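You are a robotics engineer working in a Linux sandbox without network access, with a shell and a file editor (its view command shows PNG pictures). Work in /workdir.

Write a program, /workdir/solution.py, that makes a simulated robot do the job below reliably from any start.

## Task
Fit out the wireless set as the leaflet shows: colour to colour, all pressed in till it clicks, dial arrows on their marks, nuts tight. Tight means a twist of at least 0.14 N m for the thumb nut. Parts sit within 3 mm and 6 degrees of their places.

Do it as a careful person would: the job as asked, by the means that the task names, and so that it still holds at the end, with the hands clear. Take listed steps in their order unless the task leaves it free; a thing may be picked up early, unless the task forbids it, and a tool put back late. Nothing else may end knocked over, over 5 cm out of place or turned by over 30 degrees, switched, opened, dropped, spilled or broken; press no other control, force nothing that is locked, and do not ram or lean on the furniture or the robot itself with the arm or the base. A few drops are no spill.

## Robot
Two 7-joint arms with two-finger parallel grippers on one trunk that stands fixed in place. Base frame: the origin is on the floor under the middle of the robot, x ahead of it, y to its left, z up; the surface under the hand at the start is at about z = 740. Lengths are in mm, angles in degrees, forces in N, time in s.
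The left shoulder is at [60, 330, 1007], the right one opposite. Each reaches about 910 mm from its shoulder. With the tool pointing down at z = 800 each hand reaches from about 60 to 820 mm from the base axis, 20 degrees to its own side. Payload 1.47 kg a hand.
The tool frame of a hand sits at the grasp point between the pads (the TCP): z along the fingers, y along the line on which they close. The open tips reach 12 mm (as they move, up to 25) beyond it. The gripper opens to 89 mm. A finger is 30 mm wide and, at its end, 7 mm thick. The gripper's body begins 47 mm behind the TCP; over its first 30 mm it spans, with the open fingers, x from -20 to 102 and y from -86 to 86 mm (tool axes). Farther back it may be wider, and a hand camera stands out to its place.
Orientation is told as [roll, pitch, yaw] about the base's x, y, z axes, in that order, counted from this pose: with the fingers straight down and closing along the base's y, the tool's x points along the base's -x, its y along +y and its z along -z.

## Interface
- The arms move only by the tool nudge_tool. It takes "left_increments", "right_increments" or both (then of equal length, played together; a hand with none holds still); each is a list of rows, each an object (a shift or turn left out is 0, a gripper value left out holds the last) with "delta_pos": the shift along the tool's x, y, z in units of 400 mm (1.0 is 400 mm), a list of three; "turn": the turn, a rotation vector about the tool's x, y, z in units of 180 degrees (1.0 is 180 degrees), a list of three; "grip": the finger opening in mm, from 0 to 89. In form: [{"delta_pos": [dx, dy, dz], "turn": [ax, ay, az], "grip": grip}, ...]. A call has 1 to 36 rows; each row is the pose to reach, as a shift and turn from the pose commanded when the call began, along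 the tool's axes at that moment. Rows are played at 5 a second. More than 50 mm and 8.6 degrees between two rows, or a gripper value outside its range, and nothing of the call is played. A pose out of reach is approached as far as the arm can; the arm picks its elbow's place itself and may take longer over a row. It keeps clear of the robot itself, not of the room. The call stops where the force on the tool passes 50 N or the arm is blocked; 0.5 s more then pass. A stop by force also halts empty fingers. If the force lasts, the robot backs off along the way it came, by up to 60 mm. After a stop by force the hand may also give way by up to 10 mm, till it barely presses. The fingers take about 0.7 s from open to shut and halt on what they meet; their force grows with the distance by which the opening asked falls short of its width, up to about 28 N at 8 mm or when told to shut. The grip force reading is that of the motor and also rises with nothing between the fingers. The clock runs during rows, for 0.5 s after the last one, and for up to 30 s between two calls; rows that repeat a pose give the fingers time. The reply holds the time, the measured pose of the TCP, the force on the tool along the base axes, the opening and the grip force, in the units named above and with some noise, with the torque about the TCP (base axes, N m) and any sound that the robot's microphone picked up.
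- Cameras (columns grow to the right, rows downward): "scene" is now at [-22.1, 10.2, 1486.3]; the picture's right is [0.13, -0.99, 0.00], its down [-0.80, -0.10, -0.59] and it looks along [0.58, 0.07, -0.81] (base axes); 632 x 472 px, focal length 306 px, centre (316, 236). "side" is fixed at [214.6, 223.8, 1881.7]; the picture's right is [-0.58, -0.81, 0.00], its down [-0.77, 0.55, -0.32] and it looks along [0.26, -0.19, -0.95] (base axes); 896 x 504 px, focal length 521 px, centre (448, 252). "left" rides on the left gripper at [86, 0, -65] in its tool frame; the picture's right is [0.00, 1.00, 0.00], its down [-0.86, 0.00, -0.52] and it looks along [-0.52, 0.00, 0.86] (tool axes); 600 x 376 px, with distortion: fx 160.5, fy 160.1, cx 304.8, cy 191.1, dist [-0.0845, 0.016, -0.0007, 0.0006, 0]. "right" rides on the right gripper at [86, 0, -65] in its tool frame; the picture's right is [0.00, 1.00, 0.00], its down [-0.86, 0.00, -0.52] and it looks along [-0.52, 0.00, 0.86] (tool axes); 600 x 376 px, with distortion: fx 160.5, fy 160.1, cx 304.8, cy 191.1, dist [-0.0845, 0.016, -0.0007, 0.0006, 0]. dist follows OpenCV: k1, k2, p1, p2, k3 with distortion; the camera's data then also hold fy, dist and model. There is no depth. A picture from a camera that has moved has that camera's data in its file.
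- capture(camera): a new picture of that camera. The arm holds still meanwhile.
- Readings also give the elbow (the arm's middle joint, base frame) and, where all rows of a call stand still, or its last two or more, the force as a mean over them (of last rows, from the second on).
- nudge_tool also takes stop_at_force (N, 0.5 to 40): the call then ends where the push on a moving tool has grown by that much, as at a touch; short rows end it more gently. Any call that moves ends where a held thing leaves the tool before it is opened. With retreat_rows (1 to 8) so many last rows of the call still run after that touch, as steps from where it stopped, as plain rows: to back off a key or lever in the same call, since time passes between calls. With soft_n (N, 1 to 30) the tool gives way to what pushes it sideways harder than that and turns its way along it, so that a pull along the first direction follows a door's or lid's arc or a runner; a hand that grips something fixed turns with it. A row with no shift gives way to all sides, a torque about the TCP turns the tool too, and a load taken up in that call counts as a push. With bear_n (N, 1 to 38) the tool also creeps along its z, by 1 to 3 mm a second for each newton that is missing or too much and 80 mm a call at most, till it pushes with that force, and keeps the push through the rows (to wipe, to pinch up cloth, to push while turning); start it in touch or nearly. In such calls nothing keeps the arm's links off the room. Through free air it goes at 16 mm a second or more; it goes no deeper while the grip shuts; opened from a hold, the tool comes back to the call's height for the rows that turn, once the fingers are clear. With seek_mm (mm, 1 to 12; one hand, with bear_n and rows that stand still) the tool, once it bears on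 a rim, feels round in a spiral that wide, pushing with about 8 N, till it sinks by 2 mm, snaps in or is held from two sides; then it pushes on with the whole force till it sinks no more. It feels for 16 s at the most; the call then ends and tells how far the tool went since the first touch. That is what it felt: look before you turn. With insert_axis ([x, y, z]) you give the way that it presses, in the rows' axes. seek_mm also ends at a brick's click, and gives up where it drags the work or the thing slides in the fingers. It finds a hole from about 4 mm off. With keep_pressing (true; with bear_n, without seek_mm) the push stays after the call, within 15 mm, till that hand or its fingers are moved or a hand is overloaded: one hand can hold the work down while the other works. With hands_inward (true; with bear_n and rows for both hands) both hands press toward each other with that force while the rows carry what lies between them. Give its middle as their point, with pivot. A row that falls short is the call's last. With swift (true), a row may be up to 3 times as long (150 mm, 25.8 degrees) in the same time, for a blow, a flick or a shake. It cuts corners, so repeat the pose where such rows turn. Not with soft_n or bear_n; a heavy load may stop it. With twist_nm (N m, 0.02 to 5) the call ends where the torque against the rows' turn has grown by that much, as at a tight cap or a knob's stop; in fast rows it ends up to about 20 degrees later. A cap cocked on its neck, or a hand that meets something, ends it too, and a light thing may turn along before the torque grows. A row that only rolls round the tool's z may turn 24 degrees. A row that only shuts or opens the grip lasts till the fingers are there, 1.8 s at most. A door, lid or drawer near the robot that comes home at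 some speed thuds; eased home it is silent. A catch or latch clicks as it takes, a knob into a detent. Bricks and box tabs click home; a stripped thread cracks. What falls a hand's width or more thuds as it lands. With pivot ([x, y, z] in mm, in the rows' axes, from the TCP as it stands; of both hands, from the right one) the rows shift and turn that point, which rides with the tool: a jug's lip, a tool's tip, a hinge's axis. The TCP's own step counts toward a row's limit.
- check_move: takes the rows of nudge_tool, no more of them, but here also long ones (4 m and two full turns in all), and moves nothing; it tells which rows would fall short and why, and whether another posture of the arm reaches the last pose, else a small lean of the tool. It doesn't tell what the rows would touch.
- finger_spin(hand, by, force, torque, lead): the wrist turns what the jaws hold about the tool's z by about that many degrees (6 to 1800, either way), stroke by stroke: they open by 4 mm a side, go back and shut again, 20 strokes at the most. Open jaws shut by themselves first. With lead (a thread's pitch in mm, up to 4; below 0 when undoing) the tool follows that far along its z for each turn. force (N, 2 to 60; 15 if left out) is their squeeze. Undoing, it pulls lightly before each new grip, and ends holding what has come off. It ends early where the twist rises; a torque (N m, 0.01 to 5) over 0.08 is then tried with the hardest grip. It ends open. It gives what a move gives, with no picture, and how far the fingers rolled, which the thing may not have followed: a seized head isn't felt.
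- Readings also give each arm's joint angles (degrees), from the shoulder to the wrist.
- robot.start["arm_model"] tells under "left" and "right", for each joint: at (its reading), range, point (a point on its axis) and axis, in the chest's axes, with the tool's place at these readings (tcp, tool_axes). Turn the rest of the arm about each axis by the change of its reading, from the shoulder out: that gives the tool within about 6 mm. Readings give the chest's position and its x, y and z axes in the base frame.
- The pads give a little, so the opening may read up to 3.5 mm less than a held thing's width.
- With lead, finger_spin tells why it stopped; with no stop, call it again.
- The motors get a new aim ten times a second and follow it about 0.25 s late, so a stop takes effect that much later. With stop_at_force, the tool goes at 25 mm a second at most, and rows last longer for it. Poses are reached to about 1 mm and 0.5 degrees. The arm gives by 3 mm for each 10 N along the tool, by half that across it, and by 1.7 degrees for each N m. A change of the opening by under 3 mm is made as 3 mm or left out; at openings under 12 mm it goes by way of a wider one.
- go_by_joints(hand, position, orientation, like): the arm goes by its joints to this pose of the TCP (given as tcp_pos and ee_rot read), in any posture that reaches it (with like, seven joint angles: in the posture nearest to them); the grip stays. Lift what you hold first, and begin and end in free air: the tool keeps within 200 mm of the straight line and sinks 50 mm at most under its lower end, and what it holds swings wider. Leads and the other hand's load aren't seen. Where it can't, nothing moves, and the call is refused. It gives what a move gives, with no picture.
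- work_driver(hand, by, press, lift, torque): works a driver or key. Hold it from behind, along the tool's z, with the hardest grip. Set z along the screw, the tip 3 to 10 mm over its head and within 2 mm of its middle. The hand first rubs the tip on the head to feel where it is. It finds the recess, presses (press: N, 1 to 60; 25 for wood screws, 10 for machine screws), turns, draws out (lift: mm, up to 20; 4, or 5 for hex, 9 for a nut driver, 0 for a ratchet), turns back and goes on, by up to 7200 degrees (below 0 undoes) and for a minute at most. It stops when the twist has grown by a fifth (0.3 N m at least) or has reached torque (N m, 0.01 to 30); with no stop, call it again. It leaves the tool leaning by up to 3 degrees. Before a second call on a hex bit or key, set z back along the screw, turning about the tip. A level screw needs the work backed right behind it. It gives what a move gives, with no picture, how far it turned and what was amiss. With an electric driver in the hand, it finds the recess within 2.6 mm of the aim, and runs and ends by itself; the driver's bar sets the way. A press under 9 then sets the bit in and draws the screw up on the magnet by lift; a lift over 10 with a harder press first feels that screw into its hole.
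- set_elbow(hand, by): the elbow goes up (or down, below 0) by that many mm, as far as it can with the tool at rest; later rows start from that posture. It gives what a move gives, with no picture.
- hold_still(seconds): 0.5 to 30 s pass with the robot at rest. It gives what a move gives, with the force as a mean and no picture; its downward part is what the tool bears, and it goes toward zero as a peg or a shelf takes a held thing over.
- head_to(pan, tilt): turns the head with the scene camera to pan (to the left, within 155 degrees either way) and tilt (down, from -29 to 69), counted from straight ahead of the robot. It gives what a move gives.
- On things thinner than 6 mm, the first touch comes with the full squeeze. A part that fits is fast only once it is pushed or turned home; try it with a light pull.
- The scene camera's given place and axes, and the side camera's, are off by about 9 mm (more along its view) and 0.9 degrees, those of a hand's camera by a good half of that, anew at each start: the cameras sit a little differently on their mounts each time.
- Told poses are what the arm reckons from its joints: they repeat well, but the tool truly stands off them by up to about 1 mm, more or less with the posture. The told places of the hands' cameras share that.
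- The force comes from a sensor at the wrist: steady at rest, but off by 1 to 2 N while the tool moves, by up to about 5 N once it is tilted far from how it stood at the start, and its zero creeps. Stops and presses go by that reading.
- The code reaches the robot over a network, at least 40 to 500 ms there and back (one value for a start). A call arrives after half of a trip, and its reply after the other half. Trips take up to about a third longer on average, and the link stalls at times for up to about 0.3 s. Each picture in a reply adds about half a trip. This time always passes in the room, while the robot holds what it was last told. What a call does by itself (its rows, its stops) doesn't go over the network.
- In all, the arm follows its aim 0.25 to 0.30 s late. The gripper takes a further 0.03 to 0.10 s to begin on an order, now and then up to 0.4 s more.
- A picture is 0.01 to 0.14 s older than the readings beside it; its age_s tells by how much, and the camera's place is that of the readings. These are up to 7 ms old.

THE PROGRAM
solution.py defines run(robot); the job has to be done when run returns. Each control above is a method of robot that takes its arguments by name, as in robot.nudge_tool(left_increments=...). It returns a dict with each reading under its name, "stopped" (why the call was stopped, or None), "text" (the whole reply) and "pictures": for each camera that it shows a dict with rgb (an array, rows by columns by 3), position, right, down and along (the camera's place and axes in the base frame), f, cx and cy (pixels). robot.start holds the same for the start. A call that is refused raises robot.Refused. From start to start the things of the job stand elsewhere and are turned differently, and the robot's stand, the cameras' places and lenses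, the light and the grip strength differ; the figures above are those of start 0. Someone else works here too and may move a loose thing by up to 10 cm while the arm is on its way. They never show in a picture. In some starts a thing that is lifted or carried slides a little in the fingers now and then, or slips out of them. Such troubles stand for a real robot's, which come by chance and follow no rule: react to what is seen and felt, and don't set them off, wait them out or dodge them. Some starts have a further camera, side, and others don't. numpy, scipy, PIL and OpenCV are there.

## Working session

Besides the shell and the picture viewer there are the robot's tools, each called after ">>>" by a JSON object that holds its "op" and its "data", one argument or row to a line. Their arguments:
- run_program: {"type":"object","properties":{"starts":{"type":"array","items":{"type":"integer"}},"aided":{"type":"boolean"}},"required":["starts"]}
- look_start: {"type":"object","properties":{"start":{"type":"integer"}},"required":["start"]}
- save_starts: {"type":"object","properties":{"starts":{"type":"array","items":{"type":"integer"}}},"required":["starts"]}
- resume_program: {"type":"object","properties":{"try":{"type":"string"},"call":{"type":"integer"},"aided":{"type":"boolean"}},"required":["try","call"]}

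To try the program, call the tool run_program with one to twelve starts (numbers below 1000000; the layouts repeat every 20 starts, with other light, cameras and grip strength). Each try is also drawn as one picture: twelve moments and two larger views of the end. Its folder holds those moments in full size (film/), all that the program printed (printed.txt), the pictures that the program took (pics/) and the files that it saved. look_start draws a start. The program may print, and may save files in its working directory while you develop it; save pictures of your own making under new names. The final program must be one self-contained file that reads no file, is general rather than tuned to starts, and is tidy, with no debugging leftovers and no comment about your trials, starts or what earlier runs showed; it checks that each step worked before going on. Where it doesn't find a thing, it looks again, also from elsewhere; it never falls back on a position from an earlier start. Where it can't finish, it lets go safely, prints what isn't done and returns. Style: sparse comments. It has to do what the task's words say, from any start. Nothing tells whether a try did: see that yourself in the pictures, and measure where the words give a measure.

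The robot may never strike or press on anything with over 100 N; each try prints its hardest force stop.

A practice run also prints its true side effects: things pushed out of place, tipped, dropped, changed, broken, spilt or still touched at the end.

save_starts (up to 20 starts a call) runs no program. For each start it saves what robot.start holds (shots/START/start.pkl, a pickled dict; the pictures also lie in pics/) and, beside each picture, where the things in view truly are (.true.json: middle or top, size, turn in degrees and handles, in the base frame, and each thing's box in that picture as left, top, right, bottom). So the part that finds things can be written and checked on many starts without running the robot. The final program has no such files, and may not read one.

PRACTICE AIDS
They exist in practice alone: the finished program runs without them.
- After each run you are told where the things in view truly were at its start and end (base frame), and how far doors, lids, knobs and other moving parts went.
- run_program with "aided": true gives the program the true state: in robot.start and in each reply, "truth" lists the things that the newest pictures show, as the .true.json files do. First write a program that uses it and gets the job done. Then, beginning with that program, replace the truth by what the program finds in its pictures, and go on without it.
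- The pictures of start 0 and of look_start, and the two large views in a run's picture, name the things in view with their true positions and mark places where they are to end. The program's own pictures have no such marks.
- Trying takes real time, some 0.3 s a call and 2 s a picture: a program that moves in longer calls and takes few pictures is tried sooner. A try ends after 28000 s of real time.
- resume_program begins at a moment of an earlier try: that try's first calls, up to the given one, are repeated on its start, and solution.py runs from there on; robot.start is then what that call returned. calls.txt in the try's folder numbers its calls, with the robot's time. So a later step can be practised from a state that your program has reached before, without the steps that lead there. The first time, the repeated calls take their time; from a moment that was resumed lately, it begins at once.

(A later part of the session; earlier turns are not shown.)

```bash
cd /workdir && ls && wc -l src/*.py
```

```text
all27.sh
all35.sh
dev
ds
ex1.py
fakeall.sh
lg.sh
lib0.py
lm.sh
mk.sh
pics
runs
runs_old
shots
show.py
solution.py
src
start0
v
   105 src/a_geom.py
    66 src/b_kin.py
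    88 src/c_solid.py
   100 src/d_view.py
   146 src/e_case.py
   137 src/f_shape.py
    97 src/g_fit.py
   149 src/h_room.py
   228 src/i_find.py
   273 src/j_arm.py
   132 src/k_grasp.py
   194 src/l_plan.py
   348 src/m_look.py
   474 src/n_job.py
  2537 total
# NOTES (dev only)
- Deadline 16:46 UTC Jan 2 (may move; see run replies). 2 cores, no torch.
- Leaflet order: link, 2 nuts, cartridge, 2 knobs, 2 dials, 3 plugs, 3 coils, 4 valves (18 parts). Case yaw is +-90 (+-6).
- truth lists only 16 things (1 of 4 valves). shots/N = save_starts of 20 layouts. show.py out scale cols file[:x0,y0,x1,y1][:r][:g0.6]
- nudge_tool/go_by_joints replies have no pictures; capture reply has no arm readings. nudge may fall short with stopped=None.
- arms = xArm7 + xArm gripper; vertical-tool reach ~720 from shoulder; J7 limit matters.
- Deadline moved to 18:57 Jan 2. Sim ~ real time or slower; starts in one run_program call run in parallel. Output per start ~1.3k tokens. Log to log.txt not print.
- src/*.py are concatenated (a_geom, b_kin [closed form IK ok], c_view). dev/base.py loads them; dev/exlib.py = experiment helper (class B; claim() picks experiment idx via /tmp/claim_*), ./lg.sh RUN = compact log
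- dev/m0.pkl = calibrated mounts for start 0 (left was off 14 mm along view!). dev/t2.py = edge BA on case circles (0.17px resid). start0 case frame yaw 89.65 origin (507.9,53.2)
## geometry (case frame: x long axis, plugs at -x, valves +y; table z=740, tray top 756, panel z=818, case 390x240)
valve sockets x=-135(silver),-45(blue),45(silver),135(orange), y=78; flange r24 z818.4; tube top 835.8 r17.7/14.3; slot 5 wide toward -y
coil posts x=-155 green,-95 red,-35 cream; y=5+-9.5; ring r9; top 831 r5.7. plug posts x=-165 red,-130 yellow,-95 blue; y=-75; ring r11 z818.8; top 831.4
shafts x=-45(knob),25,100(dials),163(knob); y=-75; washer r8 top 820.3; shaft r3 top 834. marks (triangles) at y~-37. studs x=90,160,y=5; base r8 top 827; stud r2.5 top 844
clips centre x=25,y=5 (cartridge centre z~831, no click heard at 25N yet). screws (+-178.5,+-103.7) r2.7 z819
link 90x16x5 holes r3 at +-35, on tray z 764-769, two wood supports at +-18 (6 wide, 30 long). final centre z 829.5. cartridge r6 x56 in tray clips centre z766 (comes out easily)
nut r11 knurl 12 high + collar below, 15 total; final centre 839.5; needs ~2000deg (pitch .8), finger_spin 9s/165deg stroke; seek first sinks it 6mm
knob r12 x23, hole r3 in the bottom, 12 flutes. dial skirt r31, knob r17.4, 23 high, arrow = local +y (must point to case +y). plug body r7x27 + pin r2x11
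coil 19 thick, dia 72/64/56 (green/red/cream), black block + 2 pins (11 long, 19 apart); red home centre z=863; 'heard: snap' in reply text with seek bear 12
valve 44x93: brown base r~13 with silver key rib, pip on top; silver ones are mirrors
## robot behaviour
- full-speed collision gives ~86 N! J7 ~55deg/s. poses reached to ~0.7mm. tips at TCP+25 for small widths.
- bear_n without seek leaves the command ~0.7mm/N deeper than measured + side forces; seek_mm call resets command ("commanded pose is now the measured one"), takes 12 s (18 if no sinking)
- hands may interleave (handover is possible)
gripper (tool frame): pad 30 wide x37 long, 7 thick at tip(9 from 10 back); tip(w)=12+sqrt(55^2-(35.5-(89-w)/2)^2)-42; knuckle z -18..-45, y w/2-2..w/2+17; linkage corner z-50,y=w/2+40;
 body z<-47: y+-48, x+-20 widening to +-38 at z-140; camera = 20mm cube centred (91.7,0,-74.4) on a stalk => camera-low tilt up to ~42deg on a table, camera-high ~65
```

```bash
cd /workdir && cat src/n_job.py
```

```text
# ---------------------------------------------------------------- handling

def widest(tool, width, world, most=20):
    """The opening, up to so much over this width, that leaves the most room on both sides of each finger."""
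    openings = np.minimum(width + np.arange(4, most + 1, 1.0), 89)
    fingers = np.array([finger_spheres(opening) for opening in openings])
    tops = world.frames[:, 2, 3] + dot(np.abs(world.frames[:, 2, :3]), world.halves)
    gaps = clearance(tool, fingers, world[tops > carry(tool, fingers[0, :8, :3])[:, 2].min()])
    return openings[np.minimum(gaps, (openings - width) / 2).argmax()]


def slips(arm):
    """Holds into which the load may have slid or turned between the pads."""
    skin = carry(arm.hold, arm.load.kind.shape.skin[:, :3])
    off_pads = np.abs(skin - (0, 0, tip_reach(arm.width) - 18)) - (15, 0, 18)
    pivot = pose(pos=skin[np.argsort(np.maximum(off_pads[:, ::2], 0).sum(axis=1) - off_pads[:, 1])[:8]].mean(axis=0))
    slides = pose(pos=np.array([(0, 0, 0), (4, 0, 0), (-4, 0, 0), (0, 0, 4), (0, 0, -4), (0, 0, 9)]))
    holds = np.r_[slides, pivot @ pose(spin(Y, np.outer((-1, 1), (12, 25, 45, 70)).ravel())) @ inverse(pivot)] @ arm.hold
    return np.r_[holds, arm.hold @ pose(spin(X, np.outer((-1, 1), (20, 40)).ravel()))] if arm.load.kind.sort == "coil" else holds


def fit_hold(arm, views):
    """The held part's pose as the views show it, its match, and the match of the pose in which it is taken to be."""
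    kind, cover, starts = arm.load.kind, gripper_solids(arm.width).grown(0.5).moved(arm.tool), arm.tool @ slips(arm)
    frames = np.r_[refine(kind.shape, starts[:1], views, (2, 1.5, 1), cover, stiff(0.4, 0.5)),
                   refine(kind.shape, starts, views, (4, 3, 2, 1.5, 1), cover, stiff((2, 0.5, 2), (0.5, 4, 0.5), arm.tool[:3, :3]))]
    scores = match(kind, frames, views, cover)
    return frames[scores.argmax()], scores.max(), scores[0]


def squared(kind, hold, width):
    """The hold that shutting fingers make of one that is askew."""
    axis, pads = hold[:3, 2 if kind.round else 0], pose(pos=[0, hold[1, 3], tip_reach(width) - 8])
    hold = pads @ pose(align(axis, unit(axis * (1, 0, 1)))) @ inverse(pads) @ hold
    return shifted(hold, -hold[1, 3] * Y)


class Handler(Lookout):
    """Picks parts up, passes them from hand to hand and lays them down."""

    def near_hand(self, arm, part):
        """What the fingers have to keep clear of, the part aside."""
        other = arm.other
        return self.planner.world(part).near(part.frame[:3, 3], 350) + (gripper_solids(other.width).moved(other.tool) if other.load else Solids())

    def close_on(self, part, grip, views=()):
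        """Bring the open fingers about the part and shut them; the views are the other hand's, if that holds it."""
        arm, kind = grip.arm, part.kind
        tool, world = part.frame @ grip.frame, self.near_hand(arm, part)
        opening = widest(tool, grip.width, world)
        away = way_out(arm, tool, opening, world + part.solids)
        self.go(arm, shifted(tool, away), tool)
        view, cover = arm.capture(), world.grown(-0.7).near(tool[:3, 3], 200)
        if view.shows(carry(part.frame, kind.shape.hull), cover).mean() > 0.4 and not part.socketed:
            frame = refine(kind.shape, part.frame[None], [view, *views], (3, 2, 1.5), cover, stiff(1.0, 1.0) if views else stiff((1.5, 1.5, 0.3), 0.5))
            if not views and part.troubles < 3 and match(kind, frame, [view], cover)[0] < 0.45 * min(part.score, kind.sure):
                raise Trouble(f"the {kind.name} has moved")
            shift = frame[0, :3, 3] - part.frame[:3, 3]
            tool = shifted(tool, shift * min(1, 3 / np.linalg.norm(shift + 1e-6)))
        arm.move(shifted(tool, away), shifted(tool, away / 2), grip=opening, step=12)
        arm.nudge(tool, stop_at_force=7, step=4)
        blocked = np.linalg.norm(arm.tool[:3, 3] - tool[:3, 3]) > 3
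        if not blocked:
            arm.grip(0)
        if blocked or not (6 if grip.askew else grip.width - 4.5) < arm.width < grip.width + (7.5 if kind.sort == "valve" else 3):
            arm.grip(opening)
            arm.move(shifted(tool, away))
            raise Trouble(f"the {kind.name} was not caught")
        arm.load, arm.grasp, part.left_in, part.socketed = part, grip, None, False
        arm.hold = squared(kind, inverse(grip.frame), arm.width) if grip.askew else inverse(grip.frame)

    def check_load(self, arm):
        if arm.load and (arm.width < 4 or "left the tool" in (arm.stopped or "")):
            part, arm.load = arm.load, None
            if not arm.other.load:
                part.fall()
            raise Trouble(f"the {part.kind.name} slipped out")
        if arm.load and not arm.grasp.askew and arm.width < arm.grasp.width - 7:
            arm.grasp.askew = True
            raise Trouble(f"the {arm.load.kind.name} has shifted in the fingers")

    def pick_up(self, part, grip):
        arm = grip.arm
        part.missed.append(part.frame @ grip.frame)
        self.use(arm)
        self.close_on(part, grip)
        part.missed = []
        start = arm.aim
        arm.move(shifted(start, 12 * Z), step=4)
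        arm.move(shifted(start, 55 * Z), step=20)
        self.check_load(arm)

    def middle(self):
        return np.array([self.room.near + 130, np.clip(self.room.case[1, 3], 0, 60), 990])

    def show_hold(self, arm):
        """Hold the load out for the other hand's camera, and correct the hold where the pictures plainly call for it."""
        part, kind = arm.load, arm.load.kind
        tools = pose(spin(Z, np.arange(0, 360, 30)) @ arm.tool[:3, :3], self.middle())
        self.go(arm, tools[arm.reach(tools, self.world(arm), arm.q)[0].argmin()])
        self.check_load(arm)
        views = self.look(part.frame[:3, 3], kind.size, 2, wanted=[0.3 * Z - arm.side * Y], downs=(5, 25, 45), distances=(110, 145, 190))
        self.park(arm.other)
        frame, best, kept = fit_hold(arm, views + [arm.capture()])
        if views and best > max(0.7 * kind.sure, 1.15 * kept):
            arm.hold, part.frame = inverse(arm.tool) @ frame, frame
        if views and best > 0.9 * kind.sure and arm.grasp.askew:
            arm.grasp.askew, arm.grasp.width = False, arm.width + 1

    def study_hold(self, arm):
        """Check how the part sits in the fingers; gives the case's frame as this hand sees it."""
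        self.check_load(arm)
        part, kind, views = arm.load, arm.load.kind, [arm.capture()]
        case = self.follow_case(views) if CASE.moved(self.room.case).distance(part.frame[:3, 3]) < 100 else self.room.case
        if np.linalg.norm(carry(case @ inverse(self.room.case), part.frame[None, :3, 3]) - part.frame[:3, 3]) > 6:
            self.move_case(case)
            raise Trouble("the set has moved")
        frame, best, kept = fit_hold(arm, views)
        moved = np.abs(untwist(inverse(part.frame) @ frame))
        if best < 0.4 * kind.sure or (best > 1.2 * kept and (moved[:3].max() > 4.5 or moved[3:].max() > 10)):
            with suppress(Trouble):
                self.show_hold(arm)
            if not arm.load:
                raise Trouble(f"the {kind.name} slipped out")
        elif kind.name == "dial":
            frame, plainness = best_spin(kind, part.frame, views, self.cover(part), 25)
            arm.hold = inverse(arm.tool) @ frame if plainness > 0.33 else arm.hold
        return case

    def let_go(self, arm):
        part, arm.load = arm.load, None
        world = self.near_hand(arm, part)
        opening = widest(arm.tool, arm.grasp.width, world, 14)
        arm.grip(opening)
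        start, away = arm.tool, way_out(arm, arm.tool, opening, world + part.solids, 50)
        arm.nudge(shifted(arm.aim, away / 5), step=5)
        arm.move(shifted(start, away))

    def hand_over(self, giver, grip):
        part, taker, world = giver.load, grip.arm, self.planner.world()
        frames = pose(Rotation.random(1500, 0).as_matrix(), self.middle() + self.planner.dice.uniform(-55, 55, (1500, 3)))
        tools = [frames @ inverse(giver.hold), frames @ grip.frame]
        facing = sum(arm.side * tool[:, 1, 2] + np.maximum(tool[:, 2, 2], 0) for arm, tool in zip((giver, taker), tools))
        facing[np.minimum(*(clearance(tool, BODY, world + TRUNK) for tool in tools)) < 45] = np.inf
        best = np.argsort(facing)[:250]
        first, second = (arm.reach(tool[best], world, arm.q, cling=0.5)[0] for arm, tool in zip((giver, taker), tools))
        cost = first + second + frames[best, 2, 3] / 100 + facing[best]
        if np.isinf(cost.min()):
            raise Trouble("the hands can't meet")
        self.go(giver, tools[0][best[cost.argmin()]])
        self.study_hold(giver)
        self.close_on(part, grip, [giver.capture()])
        self.let_go(giver)
        self.check_load(taker)
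        self.park(giver)

    def over(self, arms, tools, width, height, world):
        """Bring one of the arms to so high above the handiest of these tool poses; gives the arm and that pose's index."""
        path = shifted(tools[:, None], np.outer(np.linspace(0, height, 4), Z))
        gaps = np.minimum(clearance(path, finger_spheres(width), world), clearance(path, BODY, world) / 2).min(axis=1)
        risk = np.where(gaps > -1, np.maximum(5 - gaps, 0) ** 2 / 3 + (angle_between(tools[:, :3, 2], -Z) / 60) ** 2, np.inf)
        costs = risk + [sum(arm.reach(path[:, k], world, arm.q)[0] for k in (0, -1)) / 2 for arm in arms]
        for flat in np.argsort(costs, axis=None)[:min(4, np.isfinite(costs).sum())]:
            arm, pick = arms[flat // len(tools)], flat % len(tools)
            self.check_load(arm)
            with suppress(Trouble):
                self.use(arm)
                self.go(arm, path[pick, -1], tools[pick])
                return arm, pick
        raise Trouble("there is no room for the hand")

    def hover(self, arm, targets, height):
        """Carry the part to so high above the handiest of these poses and check on it; gives that pose as this hand sees it."""
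        case = None
        for _ in range(2):
            tools = targets @ inverse(arm.hold)
            pick = self.over([arm], tools, arm.width + 4, height + 15, self.planner.world())[1]
            arm.move(shifted(tools[pick], height * Z))
            case = self.study_hold(arm) if case is None else case
            if np.abs(untwist(inverse(shifted(targets[pick], height * Z)) @ arm.tool @ arm.hold)).max() < 8:
                break
        return case @ inverse(self.room.case) @ targets[pick]

    def lay_down(self, arm, targets):
        part, height = arm.load, 40 if arm.grasp.askew else 18
        target = self.hover(arm, targets, height)
        tool = target @ inverse(arm.hold)
        arm.move(shifted(tool, height * Z))
        arm.nudge(shifted(tool, 6 * Z), stop_at_force=4, step=4)
        if not arm.stopped:
            arm.touch(12, 3)
        self.check_load(arm)
        self.let_go(arm)
        part.frame = target
        if arm.grasp.askew:
            part.fall()

    def get_rid_of(self, arm):
        """Lay the load down in the open: as it rests if that can be done, else in any way."""
        part, world = arm.load, self.planner.world()
        rests = [tilt for tilt in part.kind.rests if tilt != 46]
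        for tilts, count in ((rests, 2), (rests, 8), ((60, 120), 4), ((30, 150), 4), ((0, 180), 8)):
            places = [rest @ part.kind.grasps.copies for tilt in tilts
                      for rest in self.planner.resting_places(part, tilt, part.frame[:3, 3], world, count)]
            arm.grasp.askew |= tilts is not rests
            with suppress(Trouble):
                if places:
                    self.lay_down(arm, np.concatenate(places))
            if not arm.load:
                return
        for _ in range(3):
            arm.nudge(shifted(arm.aim, -100 * Z), stop_at_force=4, step=4)
            if arm.stopped:
                break
        self.let_go(arm)
        part.fall()

    def recover(self):
        """Put down whatever is held, and look for whatever fell."""
        for arm in self.arms:
            with suppress(Trouble):
                self.check_load(arm)
            with suppress(Trouble):
                if arm.load and arm.other.load:
                    self.let_go(arm)
                if arm.load:
                    arm.nudge(shifted(arm.aim, 25 * Z), step=6)
                    self.check_load(arm)
                    self.show_hold(arm)
            with suppress(Trouble):
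                if arm.load:
                    self.get_rid_of(arm)
        for part in self.parts:
            if part.fell_at is not None:
                place, part.fell_at = part.fell_at, None
                self.seek_near(part, place)


# ---------------------------------------------------------------- the job

class Fitter(Handler):
    """Brings the parts into their seats and makes them fast."""

    def feel_in(self, arm, seat, home, trial):
        """Feel round for the seat with the held part; gives whether it entered."""
        tool = home @ inverse(arm.hold)
        arm.move(shifted(tool, (seat.entry + 3) * Z), step=6)
        arm.bear(12 if seat.snaps else 10, 3 + min(trial, 2))
        self.check_load(arm)
        off = (arm.tool - tool)[:3, 3]
        return -6 < off[2] < seat.snug and np.linalg.norm(off[:2]) < 3.8 + 0.6 * trial

    def key_in(self, arm, seat, home):
        """Lower the held valve at several places till its base enters, then press at several turns till its key does; gives whether both did."""
        def height():
            self.check_load(arm)
            return arm.load.frame[2, 3] - home[2, 3]

        def lift(above, turn):
            tool = shifted(home @ pose(spin(Z, turn), place) @ inverse(arm.hold), above * Z)
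            arm.move(shifted(arm.tool, (above - height()) * Z), tool, step=5)

        for place in np.r_[[0 * Z], circle(6) * 2.3]:
            lift(seat.entry + 6, 0)
            arm.touch(seat.entry + 11, 5)
            if height() < 15.5:
                break
        if not 1.5 < height() < 15.5:
            return False
        clicks, heights = arm.clicks, {}
        for turn in (0, 6, -6, 12, -12, 18, -18):
            if heights:
                lift(13, turn)
            arm.push(22, 16)
            heights[turn], place = height(), (inverse(home) @ arm.load.frame)[:3, 3] * (1, 1, 0)
            best = min(heights, key=heights.get)
            if arm.clicks > clicks:
                return True
            if 0.5 < heights[best] < min(max(heights.values()) - 2.3, seat.snug):
                if best != turn:
                    lift(13, best)
                    arm.push(22, 16)
                return True
        return False

    def insert(self, arm, seat, targets):
        """Bring the held part into its seat and push; gives whether it clicked."""
        kind, clicks = seat.kind, arm.clicks
        slides = (0, 1.6, -1.6, 0, 0) if kind.name == "cartridge" else (0, 0, 0)
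        for trial, slide in enumerate(slides):
            if trial and not slide:
                self.show_hold(arm)
            if not slide:
                target = self.hover(arm, targets, seat.entry + 12)
            home = target @ pose(pos=slide * Z)
            arm.move(shifted(home @ inverse(arm.hold), (seat.entry + 12) * Z), step=6)
            entered = self.key_in(arm, seat, home) if kind.sort == "valve" else self.feel_in(arm, seat, home, trial)
            if entered and seat.snaps and arm.clicks == clicks:
                sunk = arm.push(42)
                self.check_load(arm)
                entered = kind.sort == "valve" or (kind.sort == "cartridge" and sunk > 7) or trial + 1 == len(slides)
            if entered or arm.clicks > clicks:
                return arm.clicks > clicks
            arm.move(shifted(arm.tool, (seat.entry + 12 + home[2, 3] - arm.load.frame[2, 3]) * Z), step=6)
        raise Trouble(f"the {kind.name} did not go in")

    def stand_over(self, place, width, part, leans=(0,)):
        """Bring the handier hand, pointing down at this opening, above the place; gives the arm and its pose with the tips there."""
        rots = (spin(Z, np.arange(0, 360, 15))[:, None] @ spin(Y, np.array(leans)) @ TOOL_DOWN).reshape(-1, 3, 3)
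        tools = pose(rots, place - tip_reach(width) * rots[:, :, 2])
        arm, pick = self.over(self.arms, tools, width, 50, self.planner.ground(part) + self.room.walls())
        arm.move(arm.aim, shifted(tools[pick], 30 * Z), grip=width, step=5)
        return arm, tools[pick]

    def press_home(self, part):
        """Press on the part's top with shut fingers; gives whether it clicked."""
        top = np.r_[part.frame[:2, 3], carry(part.frame, part.kind.shape.hull)[:, 2].max()]
        try:
            arm, tool = self.stand_over(top, 0, part)
        except Trouble:
            arm, tool = self.stand_over(top, 0, part, (-24, -12, 12, 24))
        clicks = arm.clicks
        arm.move(shifted(tool, 8 * Z))
        arm.touch(18)
        if arm.stopped and arm.clicks == clicks:
            arm.push(44)
        arm.move(shifted(tool, 40 * Z))
        return arm.clicks > clicks

    def tighten(self, part, seat):
        """Spin the nut down its stud; gives whether it was there and came tight."""
        arm, tool = self.stand_over((self.room.case @ seat.frame)[:3, 3] + Z, 32, part)
        arm.nudge(tool, stop_at_force=8, step=5)
        tight = there = np.linalg.norm((arm.tool - tool)[:3, 3]) < 3
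        if there:
            arm.grip(0)
            tight = there = 18 < arm.width < 25
            arm.grip(32)
        for _ in range(4 * there):
            arm.call("finger_spin", hand=arm.hand, by=1800, torque=0.2, lead=0.8)
            tight, arm.aim = "torque" in (arm.stopped or ""), arm.tool
            if arm.stopped:
                break
        arm.move(shifted(arm.aim, 45 * Z))
        return tight

    def height_in(self, part, seat):
        """How far close pictures show the part above its place in the seat; None if it is not in the seat."""
        kind, home, views = part.kind, self.room.case @ seat.frame, []
        if part.socketed:
            return part.frame[2, 3] - home[2, 3]
        if kind.round and abs(home[2, 2]) > 0.99:
            home = home @ pose(spin(Z, angle_about(Z, home[:3, 0], part.frame[:3, 0])))
        cover, starts = self.planner.ground(part).grown(-0.7).near(home[:3, 3], 200), shifted(home, np.outer(np.arange(0, seat.snug + 3, 2), Z))
        for enough in (0.4, 0.3) if kind.name == "link" else (0.75, 0.65):
            sides = [unseen_side(views, home[:3, 3])] if views else []
            new = self.look(home[:3, 3], kind.size, 2, without=[part], wanted=sides, downs=(35, 52))
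            views += [corrected(view, self.follow_case([view]), self.room.case) for view in new]
            frames = refine(kind.shape, starts, views, (3, 2, 1.5), cover, stiff((0.5, 0.5, 2), 1.5))
            scores = match(kind, frames, views, cover)
            off = (frames[scores.argmax()] - home)[:3, 3]
            if scores.max() > enough * kind.sure and np.linalg.norm(off[:2]) < 2.5 and off[2] < seat.snug + 3:
                part.frame, part.score = frames[scores.argmax()], scores.max()
                return off[2]
        return None

    def make_fast(self, part, seat):
        """Press or screw a part that stands in its seat home; gives whether it is home."""
        if part.kind.name == "nut":
            return any(self.tighten(part, seat) and (self.height_in(part, seat) or 0) < 2.5 for _ in range(2))
        for tries in range(3):
            height = self.height_in(part, seat)
            if height is None or part.kind.name == "link":
                return height is not None
            if tries == 2:
                return height < 1.5 and part.score > part.kind.sure
            if self.press_home(part):
                return True

    def set_arrow(self, part, seat):
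        """Turn a seated dial till its arrow is on the mark; gives whether it is."""
        home = self.room.case @ seat.frame
        for tries in range(3):
            views = self.look(home[:3, 3], 25, 2, without=[part], downs=(52, 70))
            part.frame, plainness = best_spin(part.kind, home, views, self.cover(part))
            error = angle_about(Z, part.frame[:3, 0], home[:3, 0])
            if abs(error) < 2.5 + tries or tries == 2 or plainness < 0.3:
                return abs(error) < 5.5 and plainness >= 0.3
            arm, tool = self.stand_over(home[:3, 3] - 3 * Z, 46, part)
            arm.nudge(tool, stop_at_force=8, step=5)
            arm.grip(0)
            arm.nudge(arm.aim @ pose(spin(Z, -error)), twist_nm=0.6, step=2)
            arm.grip(46)
            arm.move(shifted(arm.tool, 45 * Z))

    def bring(self, part, move):
        arm, seat = move.grips[-1].arm, move.seat
        self.pick_up(part, move.grips[0])
        if len(move.grips) > 1:
            self.hand_over(move.grips[0].arm, move.grips[1])
            if part.kind.sort == "coil":
                self.show_hold(arm)
        if not seat:
            return self.lay_down(arm, move.target @ (part.kind.grasps.copies if abs(move.target[2, 2]) > 0.99 else pose()[None]))
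        clicked = self.insert(arm, seat, move.target[None] if part.kind.keyed else move.target @ part.kind.grasps.copies)
        part.left_in, part.seat = seat, seat if clicked else None
        if part.kind.sort == "valve" and not clicked:
            part.socketed, part.frame = True, shifted(self.room.case @ seat.frame, 4 * Z)
        self.let_go(arm)
        if not (clicked or self.make_fast(part, seat)):
            raise Trouble(f"the {part.kind.name} is not fast")
        part.seat, part.frame = seat, self.room.case @ seat.frame

    def advance(self, part, seat):
        """One more move toward filling the seat."""
        views = self.inspect(part)
        move = self.planner.route(part, seat, not part.kind.keyed or self.find_key(part, views))
        for neighbour in self.planner.in_the_way(part) if move.cost > 14 else ():
            if np.isfinite(self.planner.put_aside(neighbour, part.frame[:3, 3]).cost):
                self.inspect(neighbour)
                part, move = neighbour, self.planner.put_aside(neighbour, part.frame[:3, 3])
                break
        taking = self.planner.takings(part).min() if np.isfinite(move.cost) else np.inf
        cost, grip = self.planner.snatch(part) if taking > 7 else (np.inf, None)
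        if cost + 5 < taking:
            self.pick_up(part, grip)
            return self.recover()
        if np.isinf(move.cost):
            raise Trouble(f"the {part.kind.name} can't be taken")
        self.bring(part, move)

    def fill(self, seat):
        """Fill the seat, trying again after each trouble."""
        for _ in range(10):
            part = next((part for part in self.parts if part.left_in is seat and part.frame is not None), None) or self.locate(seat.kind)
            if part is None:
                return
            try:
                if not part.seat:
                    self.advance(part, seat)
                if part.seat:
                    seat.done = part.kind.name != "dial" or self.set_arrow(part, seat)
                    return
            except Trouble:
                part.troubles += 1
                with suppress(Trouble):
                    self.recover()
                    self.track_case()
                if part.troubles % 3 == 0 and self.sweeps < MOST_SWEEPS:
                    if part.frame is not None and not part.seat and part.score < part.kind.sure:
                        self.ghosts.append(Part(part.kind, part.frame))
                        part.frame = None
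                    self.review()

    def fit_out(self, seats):
        self.survey()
        for seat in seats:
            self.fill(seat)
        for seat in seats:
            if not any(part.seat is seat for part in self.parts):
                self.fill(seat)
        for arm in self.arms:
            self.park(arm)


def run(robot):
    seats = leaflet()
    try:
        Fitter(robot).fit_out(seats)
    except Trouble as trouble:
        print("Gave up:", trouble)
    for seat in seats:
        if not seat.done:
            print("Not done:", seat.kind.name)
```

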